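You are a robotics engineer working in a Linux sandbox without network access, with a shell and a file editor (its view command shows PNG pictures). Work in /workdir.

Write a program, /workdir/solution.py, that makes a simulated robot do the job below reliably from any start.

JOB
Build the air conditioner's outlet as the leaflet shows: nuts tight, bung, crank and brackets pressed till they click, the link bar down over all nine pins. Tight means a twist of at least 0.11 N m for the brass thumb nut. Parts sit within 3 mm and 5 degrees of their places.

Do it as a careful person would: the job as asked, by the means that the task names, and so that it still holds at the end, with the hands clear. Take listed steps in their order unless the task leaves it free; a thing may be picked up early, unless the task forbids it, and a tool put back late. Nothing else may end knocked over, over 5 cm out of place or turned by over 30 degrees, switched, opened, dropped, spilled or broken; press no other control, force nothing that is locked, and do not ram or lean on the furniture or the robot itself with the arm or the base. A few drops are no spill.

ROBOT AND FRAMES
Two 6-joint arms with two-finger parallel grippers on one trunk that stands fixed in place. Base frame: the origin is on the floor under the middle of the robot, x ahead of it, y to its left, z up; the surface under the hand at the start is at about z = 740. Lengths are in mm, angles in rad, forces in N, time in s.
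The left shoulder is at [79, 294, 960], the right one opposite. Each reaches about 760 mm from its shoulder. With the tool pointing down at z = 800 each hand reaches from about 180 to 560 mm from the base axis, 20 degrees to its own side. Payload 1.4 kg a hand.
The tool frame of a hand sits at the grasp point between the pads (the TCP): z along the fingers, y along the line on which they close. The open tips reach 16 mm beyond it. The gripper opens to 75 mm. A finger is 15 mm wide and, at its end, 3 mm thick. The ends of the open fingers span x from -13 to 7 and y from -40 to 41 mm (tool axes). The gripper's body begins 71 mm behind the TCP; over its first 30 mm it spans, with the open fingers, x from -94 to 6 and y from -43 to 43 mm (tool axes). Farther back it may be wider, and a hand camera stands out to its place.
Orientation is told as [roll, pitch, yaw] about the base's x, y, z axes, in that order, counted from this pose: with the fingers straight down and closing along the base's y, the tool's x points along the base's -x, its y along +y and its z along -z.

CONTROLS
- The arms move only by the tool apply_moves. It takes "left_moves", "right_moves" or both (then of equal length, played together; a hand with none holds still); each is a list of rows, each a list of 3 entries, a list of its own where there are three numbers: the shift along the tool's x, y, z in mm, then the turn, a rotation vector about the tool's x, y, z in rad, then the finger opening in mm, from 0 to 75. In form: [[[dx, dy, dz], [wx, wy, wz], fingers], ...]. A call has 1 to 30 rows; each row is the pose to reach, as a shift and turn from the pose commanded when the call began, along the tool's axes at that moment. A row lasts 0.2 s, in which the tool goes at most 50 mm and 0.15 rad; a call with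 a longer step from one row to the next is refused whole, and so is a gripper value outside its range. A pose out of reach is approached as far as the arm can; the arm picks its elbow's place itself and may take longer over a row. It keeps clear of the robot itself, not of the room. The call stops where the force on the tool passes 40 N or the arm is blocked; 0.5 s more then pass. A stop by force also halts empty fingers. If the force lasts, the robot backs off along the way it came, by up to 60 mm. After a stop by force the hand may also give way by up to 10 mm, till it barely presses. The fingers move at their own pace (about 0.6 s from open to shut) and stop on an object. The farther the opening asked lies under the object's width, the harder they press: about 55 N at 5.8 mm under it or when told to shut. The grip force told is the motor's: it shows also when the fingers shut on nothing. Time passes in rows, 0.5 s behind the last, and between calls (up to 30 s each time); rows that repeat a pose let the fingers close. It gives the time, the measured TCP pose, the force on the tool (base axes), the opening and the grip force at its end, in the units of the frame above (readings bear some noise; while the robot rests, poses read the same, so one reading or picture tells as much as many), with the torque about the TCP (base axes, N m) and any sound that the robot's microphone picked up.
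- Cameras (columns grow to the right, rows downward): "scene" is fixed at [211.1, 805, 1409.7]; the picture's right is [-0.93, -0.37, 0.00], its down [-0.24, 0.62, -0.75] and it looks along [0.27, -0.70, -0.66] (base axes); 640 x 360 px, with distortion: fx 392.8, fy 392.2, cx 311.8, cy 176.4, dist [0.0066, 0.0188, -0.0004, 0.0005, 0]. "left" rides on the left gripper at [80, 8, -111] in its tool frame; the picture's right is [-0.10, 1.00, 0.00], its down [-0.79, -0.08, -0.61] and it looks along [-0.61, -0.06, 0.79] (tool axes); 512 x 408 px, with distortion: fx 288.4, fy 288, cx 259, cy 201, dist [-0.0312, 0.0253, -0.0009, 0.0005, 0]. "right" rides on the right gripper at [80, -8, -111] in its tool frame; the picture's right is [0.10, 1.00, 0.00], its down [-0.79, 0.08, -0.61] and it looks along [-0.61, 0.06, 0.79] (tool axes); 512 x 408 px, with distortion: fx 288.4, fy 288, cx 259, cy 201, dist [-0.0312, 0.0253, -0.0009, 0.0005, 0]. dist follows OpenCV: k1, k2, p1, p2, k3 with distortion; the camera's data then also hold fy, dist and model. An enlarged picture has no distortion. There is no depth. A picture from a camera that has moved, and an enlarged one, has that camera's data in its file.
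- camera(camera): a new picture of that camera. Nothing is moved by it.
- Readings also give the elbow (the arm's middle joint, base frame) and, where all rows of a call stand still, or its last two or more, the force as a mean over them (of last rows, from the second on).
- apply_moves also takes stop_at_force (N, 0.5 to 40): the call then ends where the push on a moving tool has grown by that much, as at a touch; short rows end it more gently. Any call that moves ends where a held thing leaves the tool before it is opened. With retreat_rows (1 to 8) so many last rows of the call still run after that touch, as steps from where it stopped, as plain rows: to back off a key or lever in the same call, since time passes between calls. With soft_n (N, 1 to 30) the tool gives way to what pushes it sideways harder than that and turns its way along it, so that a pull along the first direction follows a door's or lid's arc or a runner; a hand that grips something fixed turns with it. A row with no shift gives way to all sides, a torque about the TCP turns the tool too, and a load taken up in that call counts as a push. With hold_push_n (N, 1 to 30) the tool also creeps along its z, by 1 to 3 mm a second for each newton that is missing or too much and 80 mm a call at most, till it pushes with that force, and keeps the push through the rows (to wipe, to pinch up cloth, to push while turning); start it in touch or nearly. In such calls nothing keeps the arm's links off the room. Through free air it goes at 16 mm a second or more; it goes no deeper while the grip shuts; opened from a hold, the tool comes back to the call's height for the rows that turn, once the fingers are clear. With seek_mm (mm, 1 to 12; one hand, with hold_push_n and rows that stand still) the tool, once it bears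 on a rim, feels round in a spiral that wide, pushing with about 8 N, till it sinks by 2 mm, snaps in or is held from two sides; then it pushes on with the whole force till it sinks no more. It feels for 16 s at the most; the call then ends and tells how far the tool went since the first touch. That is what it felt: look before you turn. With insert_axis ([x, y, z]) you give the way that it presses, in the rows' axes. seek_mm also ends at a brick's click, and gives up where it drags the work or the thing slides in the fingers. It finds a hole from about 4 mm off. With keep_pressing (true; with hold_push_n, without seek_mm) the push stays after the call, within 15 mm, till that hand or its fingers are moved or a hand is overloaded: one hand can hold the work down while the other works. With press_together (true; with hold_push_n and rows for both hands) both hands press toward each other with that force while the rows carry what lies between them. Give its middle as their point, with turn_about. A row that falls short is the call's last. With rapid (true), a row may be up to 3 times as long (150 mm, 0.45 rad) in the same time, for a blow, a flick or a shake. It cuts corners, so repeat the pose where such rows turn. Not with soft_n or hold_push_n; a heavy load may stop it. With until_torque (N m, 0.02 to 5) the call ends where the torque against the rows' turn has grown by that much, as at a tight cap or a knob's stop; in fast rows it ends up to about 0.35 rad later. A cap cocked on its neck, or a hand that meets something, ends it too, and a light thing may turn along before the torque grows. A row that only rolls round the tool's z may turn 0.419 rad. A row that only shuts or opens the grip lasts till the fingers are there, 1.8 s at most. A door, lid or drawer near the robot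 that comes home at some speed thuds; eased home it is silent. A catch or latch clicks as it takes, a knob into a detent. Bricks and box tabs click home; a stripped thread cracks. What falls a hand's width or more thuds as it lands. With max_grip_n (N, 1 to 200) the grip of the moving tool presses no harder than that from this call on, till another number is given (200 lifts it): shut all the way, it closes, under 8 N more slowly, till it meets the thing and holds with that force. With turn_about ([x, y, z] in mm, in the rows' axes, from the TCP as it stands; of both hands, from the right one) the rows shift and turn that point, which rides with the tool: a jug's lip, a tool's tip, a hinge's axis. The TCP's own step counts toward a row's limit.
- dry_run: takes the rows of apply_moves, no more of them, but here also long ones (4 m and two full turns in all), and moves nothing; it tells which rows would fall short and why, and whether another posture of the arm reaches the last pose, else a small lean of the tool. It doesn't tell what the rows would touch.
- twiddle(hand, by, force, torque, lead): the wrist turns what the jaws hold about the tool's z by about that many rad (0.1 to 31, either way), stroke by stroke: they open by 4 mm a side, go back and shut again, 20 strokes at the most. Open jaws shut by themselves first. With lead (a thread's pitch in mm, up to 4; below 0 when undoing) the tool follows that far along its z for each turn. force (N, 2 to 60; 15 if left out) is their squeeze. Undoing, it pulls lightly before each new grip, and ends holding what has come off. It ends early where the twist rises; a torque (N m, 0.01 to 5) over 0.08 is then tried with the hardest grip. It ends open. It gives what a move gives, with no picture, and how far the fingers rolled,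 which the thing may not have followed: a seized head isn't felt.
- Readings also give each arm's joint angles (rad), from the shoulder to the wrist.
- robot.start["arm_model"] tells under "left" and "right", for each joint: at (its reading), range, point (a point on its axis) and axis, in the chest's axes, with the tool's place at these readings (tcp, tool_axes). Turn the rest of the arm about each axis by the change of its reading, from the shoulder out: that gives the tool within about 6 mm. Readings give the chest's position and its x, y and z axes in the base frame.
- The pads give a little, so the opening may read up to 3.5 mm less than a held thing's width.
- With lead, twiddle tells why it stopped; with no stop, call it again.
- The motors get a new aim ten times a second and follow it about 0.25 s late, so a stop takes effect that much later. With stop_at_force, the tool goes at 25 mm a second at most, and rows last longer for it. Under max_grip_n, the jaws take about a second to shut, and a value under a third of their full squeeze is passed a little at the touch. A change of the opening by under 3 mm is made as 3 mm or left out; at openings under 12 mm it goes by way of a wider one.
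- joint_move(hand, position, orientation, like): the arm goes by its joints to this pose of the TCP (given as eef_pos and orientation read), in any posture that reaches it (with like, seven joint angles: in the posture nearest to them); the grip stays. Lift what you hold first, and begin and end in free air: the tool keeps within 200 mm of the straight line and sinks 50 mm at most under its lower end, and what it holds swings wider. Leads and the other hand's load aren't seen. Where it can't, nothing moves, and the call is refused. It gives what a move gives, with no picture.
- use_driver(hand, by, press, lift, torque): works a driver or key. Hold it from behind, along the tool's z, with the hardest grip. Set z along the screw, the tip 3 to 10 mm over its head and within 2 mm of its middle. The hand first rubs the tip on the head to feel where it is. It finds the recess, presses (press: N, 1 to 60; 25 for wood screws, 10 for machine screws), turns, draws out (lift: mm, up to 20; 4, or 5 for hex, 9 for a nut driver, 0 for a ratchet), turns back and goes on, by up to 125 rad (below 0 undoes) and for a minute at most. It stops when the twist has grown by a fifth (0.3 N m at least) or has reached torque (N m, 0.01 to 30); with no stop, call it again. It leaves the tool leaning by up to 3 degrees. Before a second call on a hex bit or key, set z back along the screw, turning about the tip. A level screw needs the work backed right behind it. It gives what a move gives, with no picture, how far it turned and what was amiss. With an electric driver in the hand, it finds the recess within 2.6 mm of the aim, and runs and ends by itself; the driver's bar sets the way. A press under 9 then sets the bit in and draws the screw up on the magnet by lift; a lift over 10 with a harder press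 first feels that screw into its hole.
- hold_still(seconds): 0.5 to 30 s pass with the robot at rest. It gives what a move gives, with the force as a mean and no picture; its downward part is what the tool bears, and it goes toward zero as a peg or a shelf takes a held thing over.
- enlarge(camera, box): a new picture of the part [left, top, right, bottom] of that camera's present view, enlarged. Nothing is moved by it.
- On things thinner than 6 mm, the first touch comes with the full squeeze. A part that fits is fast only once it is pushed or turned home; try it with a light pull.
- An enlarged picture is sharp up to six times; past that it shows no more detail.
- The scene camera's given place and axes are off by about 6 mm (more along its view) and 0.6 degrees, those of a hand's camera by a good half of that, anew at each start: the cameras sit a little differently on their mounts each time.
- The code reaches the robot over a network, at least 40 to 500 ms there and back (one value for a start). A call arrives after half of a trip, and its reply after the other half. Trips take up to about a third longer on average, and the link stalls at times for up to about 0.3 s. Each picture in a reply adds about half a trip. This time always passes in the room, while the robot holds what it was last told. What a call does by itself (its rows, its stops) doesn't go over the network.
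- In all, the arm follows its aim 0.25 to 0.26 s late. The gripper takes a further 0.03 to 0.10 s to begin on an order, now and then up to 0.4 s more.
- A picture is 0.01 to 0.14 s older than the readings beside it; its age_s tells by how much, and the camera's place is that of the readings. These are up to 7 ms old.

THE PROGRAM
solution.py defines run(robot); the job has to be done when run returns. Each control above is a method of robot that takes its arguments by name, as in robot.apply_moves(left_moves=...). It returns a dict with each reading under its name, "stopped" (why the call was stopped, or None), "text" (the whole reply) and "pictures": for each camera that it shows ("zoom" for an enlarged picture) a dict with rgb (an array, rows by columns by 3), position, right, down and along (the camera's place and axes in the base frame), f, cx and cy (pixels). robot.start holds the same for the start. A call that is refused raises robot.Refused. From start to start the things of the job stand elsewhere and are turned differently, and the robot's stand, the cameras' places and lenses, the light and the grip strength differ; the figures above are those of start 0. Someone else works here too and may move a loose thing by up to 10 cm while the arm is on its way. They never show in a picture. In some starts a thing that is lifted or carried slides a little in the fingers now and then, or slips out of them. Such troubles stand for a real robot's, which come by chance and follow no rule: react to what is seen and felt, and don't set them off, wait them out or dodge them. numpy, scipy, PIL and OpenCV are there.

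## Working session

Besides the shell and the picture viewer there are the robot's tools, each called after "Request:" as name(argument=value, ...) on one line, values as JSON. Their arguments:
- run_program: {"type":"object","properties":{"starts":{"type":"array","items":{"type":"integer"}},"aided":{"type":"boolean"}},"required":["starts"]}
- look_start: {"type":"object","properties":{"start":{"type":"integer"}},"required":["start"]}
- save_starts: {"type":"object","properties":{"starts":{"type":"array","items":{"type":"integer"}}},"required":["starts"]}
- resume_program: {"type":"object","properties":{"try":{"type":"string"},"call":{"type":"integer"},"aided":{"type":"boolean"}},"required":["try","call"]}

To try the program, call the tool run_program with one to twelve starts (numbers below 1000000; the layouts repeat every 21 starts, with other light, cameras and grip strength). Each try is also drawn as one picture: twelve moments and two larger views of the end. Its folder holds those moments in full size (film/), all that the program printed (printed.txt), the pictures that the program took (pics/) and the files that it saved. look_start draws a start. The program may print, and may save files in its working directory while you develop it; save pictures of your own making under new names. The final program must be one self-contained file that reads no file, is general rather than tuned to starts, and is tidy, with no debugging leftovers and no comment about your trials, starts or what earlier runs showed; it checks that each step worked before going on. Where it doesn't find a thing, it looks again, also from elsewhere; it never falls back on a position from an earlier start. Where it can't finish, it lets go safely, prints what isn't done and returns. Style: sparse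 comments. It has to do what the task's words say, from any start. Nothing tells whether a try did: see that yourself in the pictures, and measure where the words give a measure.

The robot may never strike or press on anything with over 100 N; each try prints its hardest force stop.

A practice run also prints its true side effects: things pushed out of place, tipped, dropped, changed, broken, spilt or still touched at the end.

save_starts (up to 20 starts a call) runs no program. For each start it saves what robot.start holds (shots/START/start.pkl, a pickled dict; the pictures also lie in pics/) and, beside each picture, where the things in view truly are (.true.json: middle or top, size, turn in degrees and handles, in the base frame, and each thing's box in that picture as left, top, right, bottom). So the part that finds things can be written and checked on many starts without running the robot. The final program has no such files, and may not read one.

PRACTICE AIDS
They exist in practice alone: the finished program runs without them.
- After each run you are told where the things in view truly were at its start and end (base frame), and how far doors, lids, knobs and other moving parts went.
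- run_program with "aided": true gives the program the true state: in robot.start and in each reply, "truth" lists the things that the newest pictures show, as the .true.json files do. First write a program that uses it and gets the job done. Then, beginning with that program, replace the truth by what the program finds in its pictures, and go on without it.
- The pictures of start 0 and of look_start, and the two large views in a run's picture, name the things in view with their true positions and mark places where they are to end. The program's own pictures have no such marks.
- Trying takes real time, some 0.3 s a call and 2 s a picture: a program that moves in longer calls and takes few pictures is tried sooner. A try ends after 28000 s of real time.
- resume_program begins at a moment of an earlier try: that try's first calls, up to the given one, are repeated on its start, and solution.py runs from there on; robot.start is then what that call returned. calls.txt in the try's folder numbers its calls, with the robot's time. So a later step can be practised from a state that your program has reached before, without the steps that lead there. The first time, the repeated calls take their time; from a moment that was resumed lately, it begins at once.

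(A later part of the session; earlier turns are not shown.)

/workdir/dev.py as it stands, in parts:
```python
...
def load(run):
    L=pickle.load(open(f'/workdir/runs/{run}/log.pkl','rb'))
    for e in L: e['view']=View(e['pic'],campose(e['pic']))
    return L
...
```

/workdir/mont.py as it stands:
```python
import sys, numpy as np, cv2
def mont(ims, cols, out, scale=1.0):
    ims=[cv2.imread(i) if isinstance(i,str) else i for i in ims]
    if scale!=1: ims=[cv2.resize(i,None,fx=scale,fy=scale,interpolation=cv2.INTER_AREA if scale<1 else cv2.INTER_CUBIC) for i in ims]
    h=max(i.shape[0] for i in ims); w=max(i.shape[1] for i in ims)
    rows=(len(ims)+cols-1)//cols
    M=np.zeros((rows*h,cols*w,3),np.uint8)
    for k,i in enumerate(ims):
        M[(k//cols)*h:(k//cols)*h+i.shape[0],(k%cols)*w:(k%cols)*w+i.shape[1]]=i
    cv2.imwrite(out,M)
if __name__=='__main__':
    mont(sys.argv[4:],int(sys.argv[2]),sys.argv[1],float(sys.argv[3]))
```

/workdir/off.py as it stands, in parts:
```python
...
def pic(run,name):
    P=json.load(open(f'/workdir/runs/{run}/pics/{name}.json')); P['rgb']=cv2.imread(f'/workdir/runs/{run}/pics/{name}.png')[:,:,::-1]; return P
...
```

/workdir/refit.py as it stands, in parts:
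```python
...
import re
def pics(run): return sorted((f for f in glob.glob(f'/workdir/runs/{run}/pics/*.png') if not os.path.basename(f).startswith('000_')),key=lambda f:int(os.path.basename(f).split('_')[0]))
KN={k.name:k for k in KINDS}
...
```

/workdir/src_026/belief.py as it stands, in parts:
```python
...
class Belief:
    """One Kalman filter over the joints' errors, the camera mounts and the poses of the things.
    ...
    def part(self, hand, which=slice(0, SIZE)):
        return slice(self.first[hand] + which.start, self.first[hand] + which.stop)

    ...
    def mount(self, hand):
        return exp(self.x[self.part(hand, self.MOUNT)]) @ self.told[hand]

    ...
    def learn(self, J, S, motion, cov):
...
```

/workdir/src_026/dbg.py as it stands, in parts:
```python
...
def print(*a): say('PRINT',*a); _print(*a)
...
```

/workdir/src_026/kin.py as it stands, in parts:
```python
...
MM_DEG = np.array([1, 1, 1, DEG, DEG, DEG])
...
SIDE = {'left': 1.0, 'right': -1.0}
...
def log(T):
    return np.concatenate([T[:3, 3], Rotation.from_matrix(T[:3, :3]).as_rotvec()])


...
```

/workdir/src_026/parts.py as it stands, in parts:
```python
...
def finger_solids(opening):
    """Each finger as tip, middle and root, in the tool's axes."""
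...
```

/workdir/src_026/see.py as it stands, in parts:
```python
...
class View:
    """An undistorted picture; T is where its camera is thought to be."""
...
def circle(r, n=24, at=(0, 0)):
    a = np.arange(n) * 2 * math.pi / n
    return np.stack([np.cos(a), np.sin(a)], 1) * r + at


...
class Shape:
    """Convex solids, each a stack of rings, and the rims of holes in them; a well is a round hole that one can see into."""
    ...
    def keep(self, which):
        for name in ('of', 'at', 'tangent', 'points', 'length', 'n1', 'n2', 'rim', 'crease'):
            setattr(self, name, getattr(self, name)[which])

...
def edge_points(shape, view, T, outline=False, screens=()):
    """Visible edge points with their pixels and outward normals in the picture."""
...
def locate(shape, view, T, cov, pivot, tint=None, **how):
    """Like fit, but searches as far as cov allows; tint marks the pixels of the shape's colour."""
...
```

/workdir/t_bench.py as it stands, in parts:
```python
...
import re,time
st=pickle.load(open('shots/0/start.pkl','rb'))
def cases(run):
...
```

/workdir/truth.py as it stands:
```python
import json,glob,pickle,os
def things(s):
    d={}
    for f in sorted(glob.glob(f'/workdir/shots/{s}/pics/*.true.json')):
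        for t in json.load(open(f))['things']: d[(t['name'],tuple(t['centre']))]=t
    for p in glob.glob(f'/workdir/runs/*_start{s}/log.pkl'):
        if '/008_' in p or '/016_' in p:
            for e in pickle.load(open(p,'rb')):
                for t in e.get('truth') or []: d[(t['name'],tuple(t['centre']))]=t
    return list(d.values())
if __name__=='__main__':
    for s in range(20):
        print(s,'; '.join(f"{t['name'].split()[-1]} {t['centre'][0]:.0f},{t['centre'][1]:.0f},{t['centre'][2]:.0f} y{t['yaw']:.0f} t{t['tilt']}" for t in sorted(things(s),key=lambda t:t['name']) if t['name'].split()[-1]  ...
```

```bash
cd /workdir; cat runs/026_start60/out.txt | cut -c1-200 | head -20; ls runs/026_start60/pics | head -30; cat src/belief.py
```

```text
   3 c1       trim [-0.6  0.4 -0.2] 0.2
   5 c2       trim [-0.3 -0.1 -0.3] 0.3
  10 c3       trim [-1.1 -1.7  1.1] 0.5
  10 c6 fingers left False [-1.9  3.9  5.  -0.2 -0.2  0.3]
  13 c7       trim [-0.9  1.1 -0.6] 0.4
  13 c10 fingers left False [-2.   3.9  5.  -0.2 -0.2  0.4]
  16 c11       trim [1.3 0.1 0.1] 0.2
  16 c14 fingers left False [-2.   3.9  5.  -0.3 -0.2  0.4]
  16 c14 PRINT stopped: the fingers do not show in their camera
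  16 c14 PRINT not done: bung
  16 c14 PRINT not done: motor
  16 c14 PRINT not done: nut
  16 c14 PRINT not done: nut
  16 c14 PRINT not done: crank
  16 c14 PRINT not done: vane
  16 c14 PRINT not done: vane
  16 c14 PRINT not done: vane
  16 c14 PRINT not done: vane
  16 c14 PRINT not done: vane
  16 c14 PRINT not done: vane
000_left.json
000_left.png
000_right.json
000_right.png
000_scene.json
000_scene.png
005_left.json
005_left.png
006_zoom.json
006_zoom.png
007_zoom.json
007_zoom.png
010_left.json
010_left.png
011_zoom.json
011_zoom.png
012_zoom.json
012_zoom.png
014_left.json
014_left.png
015_zoom.json
015_zoom.png
016_zoom.json
016_zoom.png


# ---------------------------------------------------------------- where the hands and things truly are

LINK_MASS = (1.0, 1.0, 0.4, 0.35, 0.9)
LINK_CENTRE = ((0, 0, 132), (-50, 0, 120), (0, 0, 60), (0, 0, 20), (15, 0, 70))
JOINT_AXIS = (2, 1, 1, 1, 0, 2)


def joint_lines(hand, q):
    F = frames(hand, q)
    return F, np.array([f[:3, 3] for f in F[:6]]), np.array([f[:3, k] for f, k in zip(F, JOINT_AXIS)])


def weight_torque(hand, q):
    F, points, axes = joint_lines(hand, q)
    torque = np.zeros(6)
    for i, (mass, centre) in enumerate(zip(LINK_MASS, LINK_CENTRE)):
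        arm = apply(F[i + 1], centre) - points[:i + 2]
        torque[:i + 2] += 9.81e-3 * mass * (arm[:, 0] * axes[:i + 2, 1] - arm[:, 1] * axes[:i + 2, 0])
    return torque


def about(point, x):
    """A small motion x, given in the room's axes about point."""
    return pose(point) @ exp(x) @ pose(-point)


def carried(R, origin, p):
    """How p moves with a small motion that is given in the axes R about origin."""
    return np.block([[R, np.cross(R.T, p - origin).T], [np.zeros((3, 3)), R]])


class Belief:
    """One Kalman filter over the joints' errors, the camera mounts and the poses of the things.

    A joint's error is an offset, a sag under weight, a once-a-turn ripple and a local rest that
    fades as the arm moves on; the arm's foot may be off as well."""

    SIZE = 42
    LOCAL, ROOT, MOUNT = slice(24, 30), slice(30, 36), slice(36, 42)
    LOCAL_SPREAD, KEEP = vec(0.08, 0.07, 0.09, 0.15, 0.15, 0.15) * DEG, vec(0.88, 0.96, 0.97, 0.96, 0.93, 0.93)
    MEAN = np.concatenate([vec(0, 0.4, -0.3, 1, 0, 0) * DEG, vec(0, 0.02, 0.1, 0.3, 0.75, 0.2) * DEG, np.zeros(18),
                           vec(0, 0, 0.5, 0, -0.65, 0) * MM_DEG, np.zeros(6)])
    SPREAD = np.concatenate([vec(0.35, 0.2, 0.2, 2, 1.3, 2.3) * DEG, vec(0, 0.02, 0.03, 0.08, 0.2, 0.8) * DEG,
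                             np.full(12, 0.12 * DEG), LOCAL_SPREAD, vec(12, 10, 2, 0.15, 0.15, 0.3) * MM_DEG,
                             vec(3.5, 2.5, 4, 0.3, 0.3, 0.3) * MM_DEG])

    def __init__(self, start):
        self.told = {hand: inv(read_pose(hand, start)) @ camera_pose(start['pictures'][hand]) for hand in SIDE}
        self.first = {hand: i * self.SIZE for i, hand in enumerate(SIDE)}
        self.x = np.concatenate([self.MEAN, self.MEAN, np.zeros(len(SMALL))])
        self.P = np.diag(np.concatenate([self.SPREAD, self.SPREAD, np.full(len(SMALL), 0.01)]) ** 2)
        self.q = {hand: read_joints(hand, start) for hand in SIDE}
        self.things = []
        for hand, q in self.q.items():
            T = forward(hand, q)
            J = self.hand_motion(hand, q, T[:3, 3])[:3]
            J[:, self.part(hand, self.MOUNT)] = 0
            S, noise = J @ self.P @ J.T, np.eye(3) * 4.0 ** 2
            self.learn(J, S + noise, T[:3, 3] - (T @ self.error(hand, q))[:3, 3], 0)

    def part(self, hand, which=slice(0, SIZE)):
        return slice(self.first[hand] + which.start, self.first[hand] + which.stop)

    def fade(self, hand, q):
        return math.exp(-np.linalg.norm(q - self.q[hand]) / 0.6)

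    def terms(self, hand, q):
        return np.array([np.ones(6), weight_torque(hand, q), np.sin(q), np.cos(q), np.full(6, self.fade(hand, q))])

    def flex(self, hand):
        """How far the links bend about each joint, per N m."""
        return np.maximum(self.x[self.part(hand, slice(6, 12))], 0)

    def error(self, hand, q):
        """The true tool pose in the axes of the pose that is read."""
        x = self.x[self.part(hand)]
        dq = (self.terms(hand, q) * x[:30].reshape(5, 6)).sum(0)
        return inv(forward(hand, q)) @ about(root(hand), x[self.ROOT]) @ forward(hand, q + dq)

    def mount(self, hand):
        return exp(self.x[self.part(hand, self.MOUNT)]) @ self.told[hand]

    def camera(self, view):
        return view.read @ self.error(view.hand, view.q) @ self.mount(view.hand)

    def move_to(self, hand, q):
        keep = self.fade(hand, q) * self.KEEP
        k = self.part(hand, self.LOCAL)
        self.x[k] *= keep
        self.P[k] *= keep[:, None]
        self.P[:, k] *= keep
        self.P[k, k] += np.diag(self.LOCAL_SPREAD ** 2) * (1 - keep ** 2)
        self.q[hand] = q

    def slot(self, thing):
        i = len(self.x) + 6 * self.things.index(thing)
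        return slice(i, i + 6)

    def put(self, thing, T, spread, axes=None, on=None):
        """Forgets what was known of the thing's pose; with on, the new one is known from that thing's."""
        if thing not in self.things:
            self.things.append(thing)
            self.P = np.pad(self.P, (0, 6))
        k, F = self.slot(thing), np.eye(len(self.P))
        F[k] = 0
        if on:
            F[k, self.slot(on)] = carried(np.eye(3), on.T[:3, 3], T[:3, 3])
        self.P = F @ self.P @ F.T
        thing.T = T
        self.loosen(thing, spread, axes=axes)

    def forget(self, thing):
        if thing in self.things:
            self.P = np.delete(np.delete(self.P, self.slot(thing), 0), self.slot(thing), 1)
            self.things.remove(thing)

    @contextlib.contextmanager
    def trial(self):
        """What is learnt meanwhile is forgotten afterwards."""
        x, P, things, poses = self.x.copy(), self.P.copy(), list(self.things), [t.T for t in self.things]
        try:
            yield
        finally:
            self.x, self.P, self.things = x, P, things
            for thing, T in zip(things, poses):
                thing.T = T

    def loosen(self, thing, spread, origin=None, axes=None):
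        k = self.slot(thing)
        p = thing.T[:3, 3]
        J = carried(np.eye(3) if axes is None else axes[:3, :3], p if origin is None else origin, p)
        self.P[k, k] += J @ np.diag((np.asarray(spread) * MM_DEG) ** 2) @ J.T

    def reframe(self, thing, hand, q, tool, taken):
        """A held thing's pose is kept in the tool's axes, any other in the room's."""
        self.move_to(hand, q)
        world = thing.T if taken else tool @ thing.T
        J = self.hand_motion(hand, q, world[:3, 3])
        J[:, self.part(hand, self.MOUNT)] = 0
        k, R = self.slot(thing), np.kron(np.eye(2), tool[:3, :3])
        F = np.eye(len(self.P))
        F[k] = R.T @ (F[k] - J) if taken else R @ F[k] + J
        self.P = F @ self.P @ F.T
        thing.T, thing.held = (inv(tool) @ world if taken else world), taken
        self.rescale(thing.kind)

    def rescale(self, kind):
        """How large a small part seems depends on how it is lit and what lies behind it."""
        if kind in SMALL:
            k = 2 * self.SIZE + SMALL.index(kind)
            self.x[k] = self.P[k] = self.P[:, k] = 0
            self.P[k, k] = (0.015 if kind is VANE else 0.01) ** 2

    def hand_motion(self, hand, q, p):
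        """How a point p that rides with the camera moves as each unknown changes."""
        F, points, axes = joint_lines(hand, q)
        joint = np.vstack([np.cross(axes, p - points).T, axes.T])
        J = np.zeros((6, len(self.P)))
        J[:, self.part(hand)] = np.hstack([joint * t for t in self.terms(hand, q)] +
                                          [carried(np.eye(3), root(hand), p), carried(F[6][:3, :3], F[6][:3, 3], p)])
        return J

    def learn(self, J, S, motion, cov):
        K = self.P @ J.T @ np.linalg.inv(S)
        step = K @ motion
        self.P -= K @ (S - cov) @ K.T
        self.P = (self.P + self.P.T) / 2
        self.x += step[:len(self.x)]
        for thing in self.things:
            thing.T = about(thing.T[:3, 3], step[self.slot(thing)]) @ thing.T

    def match(self, view, thing, screens=()):
        """Fits the thing in the picture; the result goes to accept if it is good."""
        if thing.held:
            view.T = self.mount(view.hand)
            J = np.zeros((6, len(self.P)))
            J[:, self.part(view.hand, self.MOUNT)] = -carried(np.eye(3), np.zeros(3), thing.T[:3, 3])
        else:
            view.T = self.camera(view)
            J = -self.hand_motion(view.hand, view.q, thing.T[:3, 3])
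        J[:, self.slot(thing)] = np.eye(6)
        T, ray = thing.T, thing.middle() - view.T[:3, 3]
        if thing.kind in SMALL:
            scale = 2 * self.SIZE + SMALL.index(thing.kind)
            T, J[:3, scale] = pose(ray * self.x[scale]) @ T, ray
        S = J @ self.P @ J.T + np.diag((thing.kind.blur * MM_DEG) ** 2)
        S[:3, :3] += np.outer(ray, ray) * thing.kind.scale_blur ** 2
        pivot = pose(R=thing.T[:3, :3].T)
        tint = None if view.colours is None else view.colours == thing.kind.colour
        found = locate(thing.kind.shape, view, T, S, pivot, tint, dark=thing.kind.dark, screens=screens)
        found.update = J, S, log(inv(T @ pivot) @ found.T @ pivot), found.cov
        found.surprise = found.update[2] @ np.linalg.solve(S, found.update[2])
        view.T = self.camera(view)
        return found

    def accept(self, view, found):
        self.learn(*found.update)
        view.T = self.camera(view)

    def match_fingers(self, hand, views):
        """Finds the camera's true mount from the fingers in its pictures."""
        J = np.zeros((6, len(self.P)))
        J[:, self.part(hand, self.MOUNT)] = -np.eye(6)
        for view in views:
            tips = Shape([s for s in finger_solids(view.opening) if s[0][0, 2] > -40], step=1.5)
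            tips.keep((tips.points[:, 2] > -28) & (np.abs(tips.points[:, 2] + 11.4) > 0.05))
            view.T = self.mount(hand)
            view.blocked[:] = False
            S = J @ self.P @ J.T + np.diag((0.08 * MM_DEG) ** 2)
            found = locate(tips, view, np.eye(4), S, np.eye(4), dark=1, outline=True)
            if found.score < 0.5:
                return False
            self.learn(J, S, log(found.T), found.cov)
        return True
```

```bash
cd /workdir && cat src/see.py
```

```text
# ---------------------------------------------------------------- pictures and edge models

class View:
    """An undistorted picture; T is where its camera is thought to be."""

    def __init__(self, picture, T):
        img = np.ascontiguousarray(picture['rgb'])
        self.f = vec(picture['f'], picture.get('fy', picture['f']))
        self.c = vec(picture['cx'], picture['cy']) - 0.5
        if picture.get('dist') is not None:
            K = np.array([[self.f[0], 0, self.c[0]], [0, self.f[1], self.c[1]], [0, 0, 1]])
            mx, my = cv2.initUndistortRectifyMap(K, np.array(picture['dist'], float), None, K,
                                                 img.shape[1::-1], cv2.CV_32FC1)
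            img = cv2.remap(img, mx, my, cv2.INTER_CUBIC, borderMode=cv2.BORDER_REPLICATE)
        self.raw = img
        self.img = cv2.GaussianBlur(img.astype(np.float32), (0, 0), 0.8)
        self.h, self.w = img.shape[:2]
        self.T = T
        self.blocked = np.zeros((self.h, self.w), bool)
        self.colours = self.load = self._grain = None

    def grain(self):
        """The edges' directions as doubled angles, nearly regardless of their contrast."""
        if self._grain is None:
            gx, gy = (cv2.Sobel(self.img, cv2.CV_32F, *d, scale=1 / 8) for d in ((1, 0), (0, 1)))
            xx, yy, xy = (gx * gx).mean(2), (gy * gy).mean(2), (gx * gy).mean(2)
            self._grain = np.dstack([xx - yy, 2 * xy]) / (xx + yy + 9)[..., None]
        return self._grain * ~self.blocked[..., None]

    def window(self, middle, half, size):
        """The geometry of a square cut from the picture and scaled to size, and its pixels here."""
        cut, scale = copy.copy(self), size / (2 * half)
        cut.f, cut.c, cut.w, cut.h = self.f * scale, (self.c - middle + half) * scale, size, size
        return cut, np.stack(np.meshgrid(*[np.arange(size)] * 2), -1) / scale + middle - half

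    def pixels(self, local):
        return local[..., :2] / np.maximum(local[..., 2:], 1.0) * self.f + self.c

    def project(self, pts):
        return self.pixels(apply(inv(self.T), pts))

    def on_plane(self, uv, z):
        d = (np.asarray(uv, float) - self.c) / self.f
        d = np.concatenate([d, np.ones(d.shape[:-1] + (1,))], -1) @ self.T[:3, :3].T
        return self.T[:3, 3] + d * ((z - self.T[2, 3]) / np.minimum(d[..., 2:], -0.02))

    def free(self, uv, margin=2):
        ok = ((uv > margin) & (uv < vec(self.w, self.h) - 1 - margin)).all(-1)
        i = np.where(ok[..., None], uv + 0.5, 0).astype(int)
        return ok & ~self.blocked[i[..., 1], i[..., 0]]


def sample(img, uv):
    uv = uv.astype(np.float32)
    return cv2.remap(img, uv[..., 0], uv[..., 1], cv2.INTER_LINEAR, borderMode=cv2.BORDER_REPLICATE)


def circle(r, n=24, at=(0, 0)):
    a = np.arange(n) * 2 * math.pi / n
    return np.stack([np.cos(a), np.sin(a)], 1) * r + at


def oblong(x0, x1, y0, y1, r=0.0):
    if r == 0:
        return np.array([[x1, y1], [x0, y1], [x0, y0], [x1, y0]], float)
    mids = [(x1 - r, y1 - r), (x0 + r, y1 - r), (x0 + r, y0 + r), (x1 - r, y0 + r)]
    a = np.arange(5) * math.pi / 8
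    return np.concatenate([np.stack([np.cos(a + k * math.pi / 2), np.sin(a + k * math.pi / 2)], 1) * r + m
                           for k, m in enumerate(mids)])


def level(outline, z):
    return np.column_stack([outline, np.full(len(outline), float(z))])


def slab(outline, z0, z1):
    return [level(outline, z0), level(outline, z1)]


def block(x0, x1, y0, y1, z0, z1, r=0.0):
    return slab(oblong(x0, x1, y0, y1, r), z0, z1)


def turned(profile, at=(0, 0), n=24):
    return [level(circle(r, n, at), z) for r, z in profile]


def rod(r, z0, z1, at=(0, 0)):
    return turned([(r, z0), (r, z1)], at)


def moved(T, rings):
    return [apply(T, r) for r in rings]


class Shape:
    """Convex solids, each a stack of rings, and the rims of holes in them; a well is a round hole that one can see into."""

    def __init__(self, solids, holes=(), step=2.0, well=None):
        self.solids, self.well = solids, well
        self.hulls = []
        edges = []
        for rings in solids:
            rings = np.array(rings)
            nxt = np.roll(rings, -1, 1)
            side = np.cross(nxt[1:] - rings[:-1], rings[1:] - nxt[:-1])
            side /= np.linalg.norm(side, axis=2, keepdims=True) + 1e-12
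            top = unit(np.cross(rings[-1], nxt[-1]).sum(0))
            foot = -unit(np.cross(rings[0], nxt[0]).sum(0))
            n = rings.shape[1]
            faces = np.concatenate([np.tile(foot, (1, n, 1)), side, np.tile(top, (1, n, 1))])
            normals = np.vstack([side.reshape(-1, 3), top, foot])
            self.hulls.append((normals, (rings.reshape(-1, 3) @ normals.T).max(0)))
            for a, b, n1, n2 in ((rings, nxt, faces[:-1], faces[1:]),
                                 (rings[:-1], rings[1:], side, np.roll(side, 1, 1))):
                e = np.concatenate([a, b, n1, n2], 2).reshape(-1, 12)
                edges.append(np.column_stack([e, np.zeros(len(e))]))
        for rim in holes:
            nxt = np.roll(rim, -1, 0)
            n = np.tile(unit(np.cross(rim, nxt).sum(0)), (len(rim), 1))
            edges.append(np.column_stack([rim, nxt, n, n, np.ones(len(rim))]))
        self.edges = E = np.vstack(edges)
        length = np.linalg.norm(E[:, 3:6] - E[:, :3], axis=1)
        count = np.where(length > 0.15, np.ceil(length / step), 0).astype(int)
        self.of = k = np.repeat(np.arange(len(E)), count)
        self.at = (np.arange(len(k)) - np.repeat(np.cumsum(count) - count, count) + 0.5) / count[k]
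        self.tangent = (E[k, 3:6] - E[k, :3]) / length[k, None]
        self.points = E[k, :3] + self.at[:, None] * (E[k, 3:6] - E[k, :3])
        self.length = length[k] / count[k]
        self.n1, self.n2, self.rim = E[k, 6:9], E[k, 9:12], E[k, 12] > 0
        self.crease = (self.n1 * self.n2).sum(1) < 0.85
        self.corners = np.vstack([np.vstack(r) for r in solids])
        flush = np.zeros(len(k), bool)
        for a, b in ((self.n1, self.n2), (self.n2, self.n1)):
            beyond = self.points + 0.3 * (b - a * (a * b).sum(1, keepdims=True))
            flush |= self.crease & self.holds(beyond - 0.07 * a) & ~self.holds(beyond + 0.07 * a)
        self.keep(~flush)

    def holds(self, pts):
        return np.any([(pts @ normals.T < offsets).all(1) for normals, offsets in self.hulls], 0)

    def keep(self, which):
        for name in ('of', 'at', 'tangent', 'points', 'length', 'n1', 'n2', 'rim', 'crease'):
            setattr(self, name, getattr(self, name)[which])

    def hides(self, pts, eye, skin=0.12):
        hidden = np.zeros(len(pts), bool)
        for normals, offsets in self.hulls:
            a = pts @ normals.T - offsets + skin
            b = eye @ normals.T - offsets + skin
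            t = a / np.where(np.abs(a - b) < 1e-9, 1e-9, a - b)
            enter = np.where(a > 0, np.where(b > 0, 2, t), 0).max(1)
            leave = np.where((b > 0) & (a <= 0), t, 1).min(1)
            hidden |= enter < leave
        if self.well is not None:
            middle = self.well.mean(0)
            through = pts + (eye - pts) * ((middle[2] - pts[:, 2:]) / (eye[2] - pts[:, 2:]))
            hidden &= np.linalg.norm(through - middle, axis=1) > np.linalg.norm(self.well[0] - middle) - 1
        return hidden

    def seen(self, eye, outline=False):
        """The edge points that show from eye."""
        ray = eye - self.points
        f1, f2 = (self.n1 * ray).sum(1) > 0, (self.n2 * ray).sum(1) > 0
        k = np.flatnonzero((f1 != f2) | (f1 & (self.rim | (self.crease & (not outline)))))
        out = (self.n1[k] + self.n2[k]) * 0.15
        return k[~self.hides(self.points[k] + out, eye)], f1 != f2


def disc(r):
    return cv2.getStructuringElement(cv2.MORPH_ELLIPSE, (2 * int(r) + 1,) * 2)


def silhouette(solids, view, T, grow=0, floor=-1e9):
    m = np.zeros((view.h, view.w), np.uint8)
    C = inv(view.T)
    for rings in solids:
        local = apply(C, np.maximum(apply(T, np.vstack(rings)), (-1e9, -1e9, floor)))
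        if local[:, 2].min() > 10:
            uv = np.clip(view.pixels(local), -8000, 8000)
            cv2.fillConvexPoly(m, cv2.convexHull(np.round(uv * 16).astype(np.int32)), 1, shift=4)
    return (cv2.dilate(m, disc(grow)) if grow else m) > 0


def edge_points(shape, view, T, outline=False, screens=()):
    """Visible edge points with their pixels and outward normals in the picture."""
    C = inv(view.T) @ T
    eye = inv(C)[:3, 3]
    k, contour = shape.seen(eye, outline)
    P = apply(C, shape.points[k])
    uv = view.pixels(P)
    keep = view.free(uv) & (P[:, 2] > 30)
    for other, To in screens:
        if keep.any():
            keep[keep] = ~other.hides(apply(inv(To) @ T, shape.points[k[keep]]),
                                      apply(inv(To), view.T[:3, 3]), -0.6)
    k, P, uv = k[keep], P[keep], uv[keep]
    t = view.pixels(P + 0.1 * shape.tangent[k] @ C[:3, :3].T) - uv
    size = np.linalg.norm(t, axis=1) + 1e-9
    n = np.stack([t[:, 1], -t[:, 0]], 1) / size[:, None]
    out = np.where(shape.rim[k, None], np.cross(shape.tangent[k], shape.n1[k]), shape.n1[k] + shape.n2[k])
    n *= np.where(((view.pixels(P + 0.1 * out @ C[:3, :3].T) - uv) * n).sum(1) < 0, -1, 1)[:, None]
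    return k, uv, n, size * 10 * shape.length[k], contour[k]


def edge_search(img, uv, n, reach, sign):
    """Offset along n to the likeliest edge, and its strength; sign > 0 asks for darker inside."""
    s = np.arange(-math.ceil(reach) - 2, math.ceil(reach) + 3.0)
    t = np.stack([-n[:, 1], n[:, 0]], 1)
    line = uv[:, None] + s[None, :, None] * n[:, None]
    prof = sum(sample(img, line + d * t[:, None]) for d in (-1.2, 0, 1.2)).reshape(len(uv), len(s), -1) / 3
    g = (prof[:, 2:] - prof[:, :-2]) / 2
    mag = np.sqrt((g * g).mean(2))
    mag = np.where(g.sum(2) * sign[:, None] < 0, 0, mag)
    mid = mag[:, 1:-1]
    peak = (mid >= mag[:, :-2]) & (mid > mag[:, 2:])
    worth = peak * mid / (mid + 6.0) * np.exp(-0.5 * (s[2:-2] / (0.7 * reach)) ** 2)
    j = worth.argmax(1)
    i = np.arange(len(uv))
    a, b, c = mag[i, j], mag[i, j + 1], mag[i, j + 2]
    return s[j + 2] + np.clip(0.5 * (a - c) / np.minimum(a - 2 * b + c, -1e-6), -0.5, 0.5), b * (worth[i, j] > 0)


def outline_search(away, body, uv, n):
    """The same for the outline of a patch; away tells how far each pixel lies outside it, and body is the shape's own."""
    here, *around = sample(away, uv + vec([0, 0], [2, 0], [0, 2], [-2, 0], [0, -2])[:, None])
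    slope = np.subtract(around[:2], around[2:]).T
    outer = (sample(body.astype(np.uint8), (uv + 2.5 * n)[None])[0] == 0) & np.isfinite(here + slope.sum(1))
    way = np.where((outer & (here > 1))[:, None], slope, n)
    return way / (np.linalg.norm(way, axis=1, keepdims=True) + 1e-6), np.where(outer, -here, 0), 10.0 * outer


class Fit:
    """A pose with its covariance (in the pivot's axes) and the share of edges that agree."""

    def __init__(self, T, cov, score, amount):
        self.T, self.cov, self.score, self.amount = T, cov, score, amount


def fit(shape, views, T0, sigma, pivot=None, reaches=(12, 8, 5, 3, 2), outline=False, dark=0,
        screens=(), start=None, away=None, floor=-1e9):
    """Refines T0 on the pictures' edges, or on a patch's outline; sigma is how far it may be off, in the pivot's axes."""
    P = np.eye(4) if pivot is None else pivot
    sigma = np.asarray(sigma, float)
    prior = np.diag(1 / (sigma * vec(1, 1, 1, DEG, DEG, DEG)) ** 2) if sigma.ndim == 1 else np.linalg.inv(sigma)
    T, H, score, amount = (T0 if start is None else start), prior, 0.0, 0.0
    pts = apply(inv(P), shape.points)
    for reach in reaches:
        found = []
        for view in views:
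            k, uv, n, length, contour = edge_points(shape, view, T, outline, screens)
            if len(k):
                if away is None:
                    d, g = edge_search(view.img, uv, n, reach, np.where(shape.rim[k], 1 if dark <= 0 else -1, dark * contour))
                else:
                    n, d, g = outline_search(away, silhouette(shape.solids, view, T), uv, n)
                    g *= apply(T, shape.points[k])[:, 2] > floor
                found.append((view, k, uv + d[:, None] * n, n, np.minimum(length / 6, 1), g, contour | shape.rim[k]))
        if not found:
            return Fit(T, np.linalg.inv(prior), 0.0, 0.0)
        for spread in (0.6 * reach, 0.4 * reach, 0.25 * reach):
            H, b = prior.copy(), -prior @ log(inv(T0 @ P) @ T @ P)
            agree = amount = 0.0
            for view, k, target, n, share, g, sure in found:
                C = inv(view.T) @ T @ P
                X = apply(C, pts[k])
                r = ((target - view.pixels(X)) * n).sum(1)
                a = n * view.f / X[:, 2:]
                a = np.column_stack([a, -(a * X[:, :2]).sum(1) / X[:, 2]]) @ C[:3, :3]
                J = np.column_stack([a, np.cross(pts[k], a)])
                w = share * g * g / (g * g + 9) / (1 + (r / spread) ** 2) ** 2 / max(spread, 0.7) ** 2
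                H += J.T @ (J * w[:, None])
                b += J.T @ (w * r)
                agree += (share * sure * (np.abs(r) < 1.5) * (g > 1.5)).sum()
                amount += (share * sure).sum()
            T = T @ P @ exp(np.linalg.solve(H, b)) @ inv(P)
            score = agree / max(amount, 1e-6)
    return Fit(T, np.linalg.inv(H), score, amount)


def slides(view, uv, n, weight, spread, blur):
    """The shifts in the picture at which these edges find most of their like."""
    far = int(min(3.5 * math.sqrt(np.linalg.eigvalsh(spread)[1]), 200))
    grain = np.pad(cv2.GaussianBlur(view.grain(), (0, 0), blur), ((far, far), (far, far), (0, 0)))
    corner = np.round(uv).astype(int)
    angle = np.column_stack([n[:, 0] ** 2 - n[:, 1] ** 2, 2 * n[:, 0] * n[:, 1]])
    lo = corner.min(0)
    stencil = np.zeros(tuple(np.ptp(corner, axis=0)[::-1] + 1) + (2,), np.float32)
    np.add.at(stencil, tuple((corner - lo).T[::-1]), angle * (weight / weight.sum())[:, None])
    window = grain[lo[1]:lo[1] + len(stencil) + 2 * far, lo[0]:lo[0] + stencil.shape[1] + 2 * far]
    worth = cv2.matchTemplate(np.ascontiguousarray(window, np.float32), stencil, cv2.TM_CCORR)
    d = np.stack(np.meshgrid(*[np.arange(-far, far + 1.0)] * 2), -1)
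    worth *= np.exp(-np.einsum('abi,ij,abj->ab', d, np.linalg.inv(spread), d) / 40).astype(np.float32)
    peaks = np.argwhere((worth == cv2.dilate(worth, disc(4))) & (worth >= 0.6 * worth.max()))
    return [d[p] for p in sorted(map(tuple, peaks), key=lambda p: -worth[p])[:4]]


def locate(shape, view, T, cov, pivot, tint=None, **how):
    """Like fit, but searches as far as cov allows; tint marks the pixels of the shape's colour."""
    def edges(T):
        return edge_points(shape, view, T, how.get('outline', False), how.get('screens', ()))

    def worth(found):
        share = 1.0
        if tint is not None:
            k, uv, n, length, contour = edges(found.T)
            if contour.any():
                inner = (uv - 2.5 * n)[None, contour]
                share = 0.5 + 0.5 * np.average(sample(tint.astype(np.float32), inner)[0], weights=length[contour] + 1e-6)
        return found.score * found.amount ** 0.3 * share

    best, most = Fit(T, cov, 0.0, 0.0), 0.0
    draws = np.random.default_rng(0).standard_normal((4, 6)) @ np.linalg.cholesky(cov).T
    for draw in [np.zeros(6)] + [s * d for d in draws for s in (1, -1)]:
        guess = T @ pivot @ exp(draw) @ inv(pivot)
        k, uv, n, length, contour = edges(guess)
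        if len(k) < 8:
            break
        C = inv(view.T) @ guess @ pivot
        pts = apply(inv(pivot), shape.points[k])
        A = np.stack([(view.pixels(apply(C @ exp(d), pts)) - uv) / d.sum() for d in np.diag(0.01 * MM_DEG)], 2)
        mean = A.mean(0)
        spread = mean @ cov @ mean.T + np.eye(2)
        rest = math.sqrt(np.einsum('pik,kl,pil->p', A - mean, cov, A - mean).mean())
        reach = min(max(2.0 * rest + 2.5, 4.0), 22.0)
        reaches = [reach] + [r for r in (15, 10, 7, 4.5) if r < 0.8 * reach] + [3, 2]
        shifts = []
        if spread.trace() > 4:
            shifts = slides(view, uv, n, length * np.where(contour | shape.rim[k], 1, 0.4), spread, min(1 + 0.6 * rest, 6))
        for d in shifts + [np.zeros(2)] * all(np.hypot(*d) > 3 for d in shifts):
            start = guess @ pivot @ exp(cov @ mean.T @ np.linalg.solve(spread, d)) @ inv(pivot)
            found = fit(shape, [view], T, cov, pivot, reaches, start=start, **how)
            found.worth = worth(found)
            if found.worth > most:
                best, most = found, found.worth
        if best.score > 0.88 or rest < 3:
            break
    return best
```

```bash
cd /workdir && python mont.py v/a.jpg 3 0.9 runs/026_start60/pics/005_left.png runs/026_start60/pics/006_zoom.png runs/026_start60/pics/007_zoom.png runs/026_start60/pics/014_left.png runs/026_start60/pics/015_zoom.png runs/026_start60/pics/016_zoom.png; grep -h "fingers" runs/02[3-6]_start*/out.txt | grep -v PRINT | awk '{print $4,$5}' | sort | uniq -c; cat off.py
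```

```text
      3 left False
     42 left True
     42 right True
from dev import *
from truth import things
import time
def prep(run):
    L=load(run); told={}
    for e in L:
        h=e['hand']; v=e['view']; v.hand=h
        if h not in told: told[h]=inv(read_pose(h,e['read']))@campose(e['pic'])
        v.read=campose(e['pic'])@inv(told[h]); v.q=read_joints(h,e['read']); v.opening=e['read'][h+'_opening']
    return L
def startof(run): return pickle.load(open('/workdir/shots/%s/start.pkl'%run.split('start')[1],'rb'))
def block_view(B,v):
    v.T=B.mount(v.hand); v.blocked=silhouette(gripper_solids(v.opening),v,np.eye(4),3)
def calibrated(run):
    L=prep(run); B=Belief(startof(run))
    for h in SIDE: B.match_fingers(h,[e['view'] for e in L if e['hand']==h and e['name'] in('g75','gz75','gz20')])
    tr=[t for t in L[0]['truth'] if t['name']=='air outlet base'][0]; base=Thing(BASE); B.put(base,pose(tr['centre'][:2]+[740])@rot_z(tr['yaw']*DEG),(1,1,.2,.05,.05,1))
    V=[e['view'] for e in L if e['name'] in('base','survey')]
    for v in V:
        block_view(B,v); B.move_to(v.hand,v.q); f=B.match(v,base)
        if f.amount>10 and f.score>.5: B.accept(v,f)
    for v in V: v.T=B.camera(v)
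    return B,base,V,L
def mosaic(V,z=745,x0=150,x1=850,y0=-560,y1=640,k=1):
    ys,xs=np.meshgrid(np.arange(y1,y0,-1/k),np.arange(x1,x0,-1/k)); P=np.stack([xs,ys,0*xs+z],-1)
    best=np.zeros(xs.shape); im=np.zeros(xs.shape+(3,),np.uint8)
    for v in V:
        uv=v.project(P); r=v.T[:3,3]-P; w=(r[...,2]/np.linalg.norm(r,axis=2))*v.free(uv)*(apply(inv(v.T),P)[...,2]>30)
        m=w>best; im[m]=sample(v.raw,uv)[m]; best=np.maximum(best,w)
    return im[:,:,::-1].copy()
if __name__=='__main__':
    mont([mosaic(calibrated(r)[2]) for r in sys.argv[1:]],1,'v/a.png')
def pic(run,name):
    P=json.load(open(f'/workdir/runs/{run}/pics/{name}.json')); P['rgb']=cv2.imread(f'/workdir/runs/{run}/pics/{name}.png')[:,:,::-1]; return P
def runof(s): return f'008_start{s}' if s<10 else f'016_start{s}'
```

View /workdir/v/a.jpg

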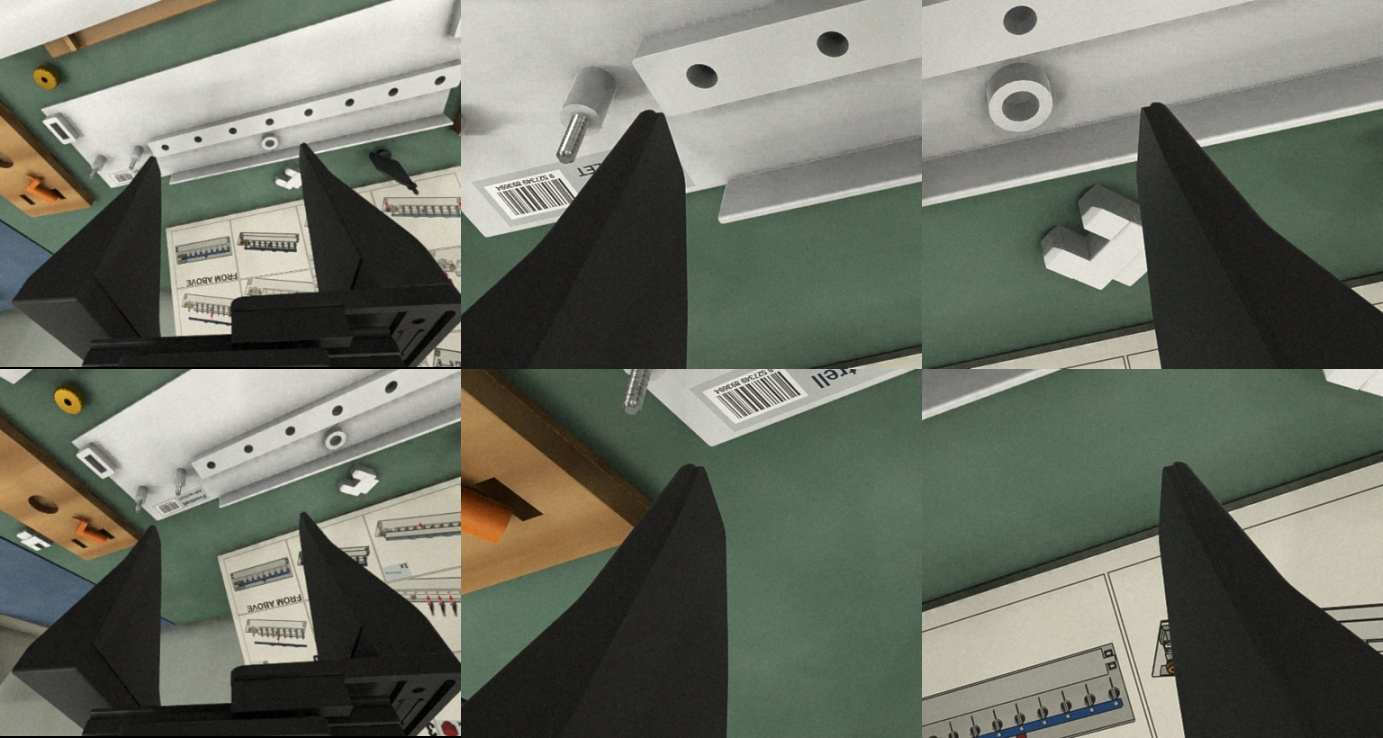

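```bash
cd /workdir && cat dev.py | head -40; cat > t_fing.py <<'E'
from off import *
import glob
def replay(run,show=False):
    names=sorted(os.path.basename(f)[:-4] for f in glob.glob(f'runs/{run}/pics/*.png')); names=[n for n in names if not n.startswith('000')]
    out=[]; ims=[]
    st=pickle.load(open('shots/0/start.pkl','rb'))
    for hand in SIDE:
        i=next((i for i,n in enumerate(names[:-2]) if n.endswith(hand) and names[i+1].endswith('zoom') and names[i+2].endswith('zoom')),None)
        if i is None: continue
        B=Belief(st); row=[]
        J=np.zeros((6,len(B.P))); J[:,B.part(hand,B.MOUNT)]=-np.eye(6)
        for n in names[i:i+3]:
            view=View(pic(run,n),B.mount(hand))
            tips=Shape([s for s in finger_solids(75.1) if s[0][0,2]>-40],step=1.5)
            tips.keep((tips.points[:,2]>-28)&(np.abs(tips.points[:,2]+11.4)>0.05))
            S=J@B.P@J.T+np.diag((0.08*MM_DEG)**2)
            f=locate(tips,view,np.eye(4),S,np.eye(4),dark=1,outline=True); row.append('%.2f'%f.score)
            B.learn(J,S,log(f.T),f.cov)
            if show:
                im=(255*(view.raw[:,:,::-1]/255.)**.6).astype(np.uint8).copy()
                for p in edge_points(tips,view,f.T,True)[1]: cv2.circle(im,tuple(np.round(p*8).astype(int)),6,(0,0,255),-1,cv2.LINE_AA,3)
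                ims.append(im)
        out.append(hand[0]+' '+' '.join(row)+' '+str((B.x[B.part(hand,B.MOUNT)]/MM_DEG).round(1)))
    if show: cv2.imwrite('v/a.jpg',np.hstack(ims[:3]))
    return out
if __name__=='__main__':
    print(replay('026_start60',True))
    for r in sorted(glob.glob('runs/02[4-6]_start*')): print(r[5:],replay(r[5:]))
E
python t_fing.py
```

```text
import pickle,sys,glob,json,os
from mont import mont
for _f in ['kin','see']+[m for m in ['parts','belief','scene','plan'] if os.path.exists(f'/workdir/src/{m}.py')]: exec(open(f'/workdir/src/{_f}.py').read())
np.set_printoptions(precision=2,suppress=True,linewidth=170)
def campose(P): return pose(P['position'], Rotation.from_matrix(np.array([P['right'],P['down'],P['along']]).T).as_matrix())
def load(run):
    L=pickle.load(open(f'/workdir/runs/{run}/log.pkl','rb'))
    for e in L: e['view']=View(e['pic'],campose(e['pic']))
    return L
def draw(view,items,k=2,outline=False,gain=1.0,crop=None):
    im=view.raw[:,:,::-1]
    if gain!=1: im=(255*(im/255.)**(1/gain)).astype(np.uint8)
    im=cv2.resize(im,None,fx=k,fy=k,interpolation=cv2.INTER_CUBIC)
    for i,(s,T) in enumerate(items):
        _,uv,n,_,c=edge_points(s,view,T,outline)
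        for p in uv: cv2.circle(im,tuple(np.round(((p+.5)*k-.5)*8).astype(int)),6,[(0,0,255),(0,255,0),(255,0,255),(0,255,255)][i%4],-1,cv2.LINE_AA,3)
    if crop is not None: im=im[int(crop[1]*k):int(crop[3]*k),int(crop[0]*k):int(crop[2]*k)]
    return im
def grid(view,box=None,k=3,step=10,gain=1.0):
    if box is None: box=(0,0,view.w,view.h)
    im=view.raw[box[1]:box[3],box[0]:box[2],::-1]
    if gain!=1: im=(255*(im/255.)**(1/gain)).astype(np.uint8)
    im=cv2.resize(im,None,fx=k,fy=k,interpolation=cv2.INTER_CUBIC)
    for x in range(-(-box[0]//step)*step,box[2],step):
        for y in range(-(-box[1]//step)*step,box[3],step):
            p=(int((x-box[0]+.5)*k),int((y-box[1]+.5)*k)); big=x%(5*step)==0 and y%(5*step)==0
            cv2.circle(im,p,2 if big else 1,(0,0,255),-1)
            if big: cv2.putText(im,f'{x},{y}',(p[0]+3,p[1]-3),0,0.4,(0,255,255),1)
    return im
def ortho(view,T,x0,x1,y0,y1,k=4,step=10,gain=1.0):
    xs,ys=np.meshgrid(np.arange(x0,x1,1/k),np.arange(y1,y0,-1/k))
    im=sample(view.raw,view.project(apply(T,np.stack([xs,ys,0*xs],-1))))[:,:,::-1].copy()
    if gain!=1: im=(255*(im/255.)**(1/gain)).astype(np.uint8)
    for x in range(-(-x0//step)*step,x1,step):
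        for y in range(-(-y0//step)*step,y1,step):
            p=(int((x-x0)*k),int((y1-y)*k)); big=x%(5*step)==0 and y%(5*step)==0
            cv2.circle(im,p,2 if big else 1,(0,0,255),-1)
            if big: cv2.putText(im,f'{x},{y}',(p[0]+3,p[1]-3),0,0.4,(0,200,255),1)
    return im
def gripmask(L):Traceback (most recent call last):
  File "/workdir/t_fing.py", line 27, in <module>
    print(replay('026_start60',True))
          ~~~~~~^^^^^^^^^^^^^^^^^^^^
  File "/workdir/t_fing.py", line 24, in replay
    if show: cv2.imwrite('v/a.jpg',np.hstack(ims[:3]))
                                   ~~~~~~~~~^^^^^^^^^
    return _nx.concatenate(arrs, 1, dtype=dtype, casting=casting)
           ~~~~~~~~~~~~~~~^^^^^^^^^^^^^^^^^^^^^^^^^^^^^^^^^^^^^^^
ValueError: all the input array dimensions except for the concatenation axis must match exactly, but along dimension 0, the array at index 0 has size 408 and the array at index 1 has size 410
```

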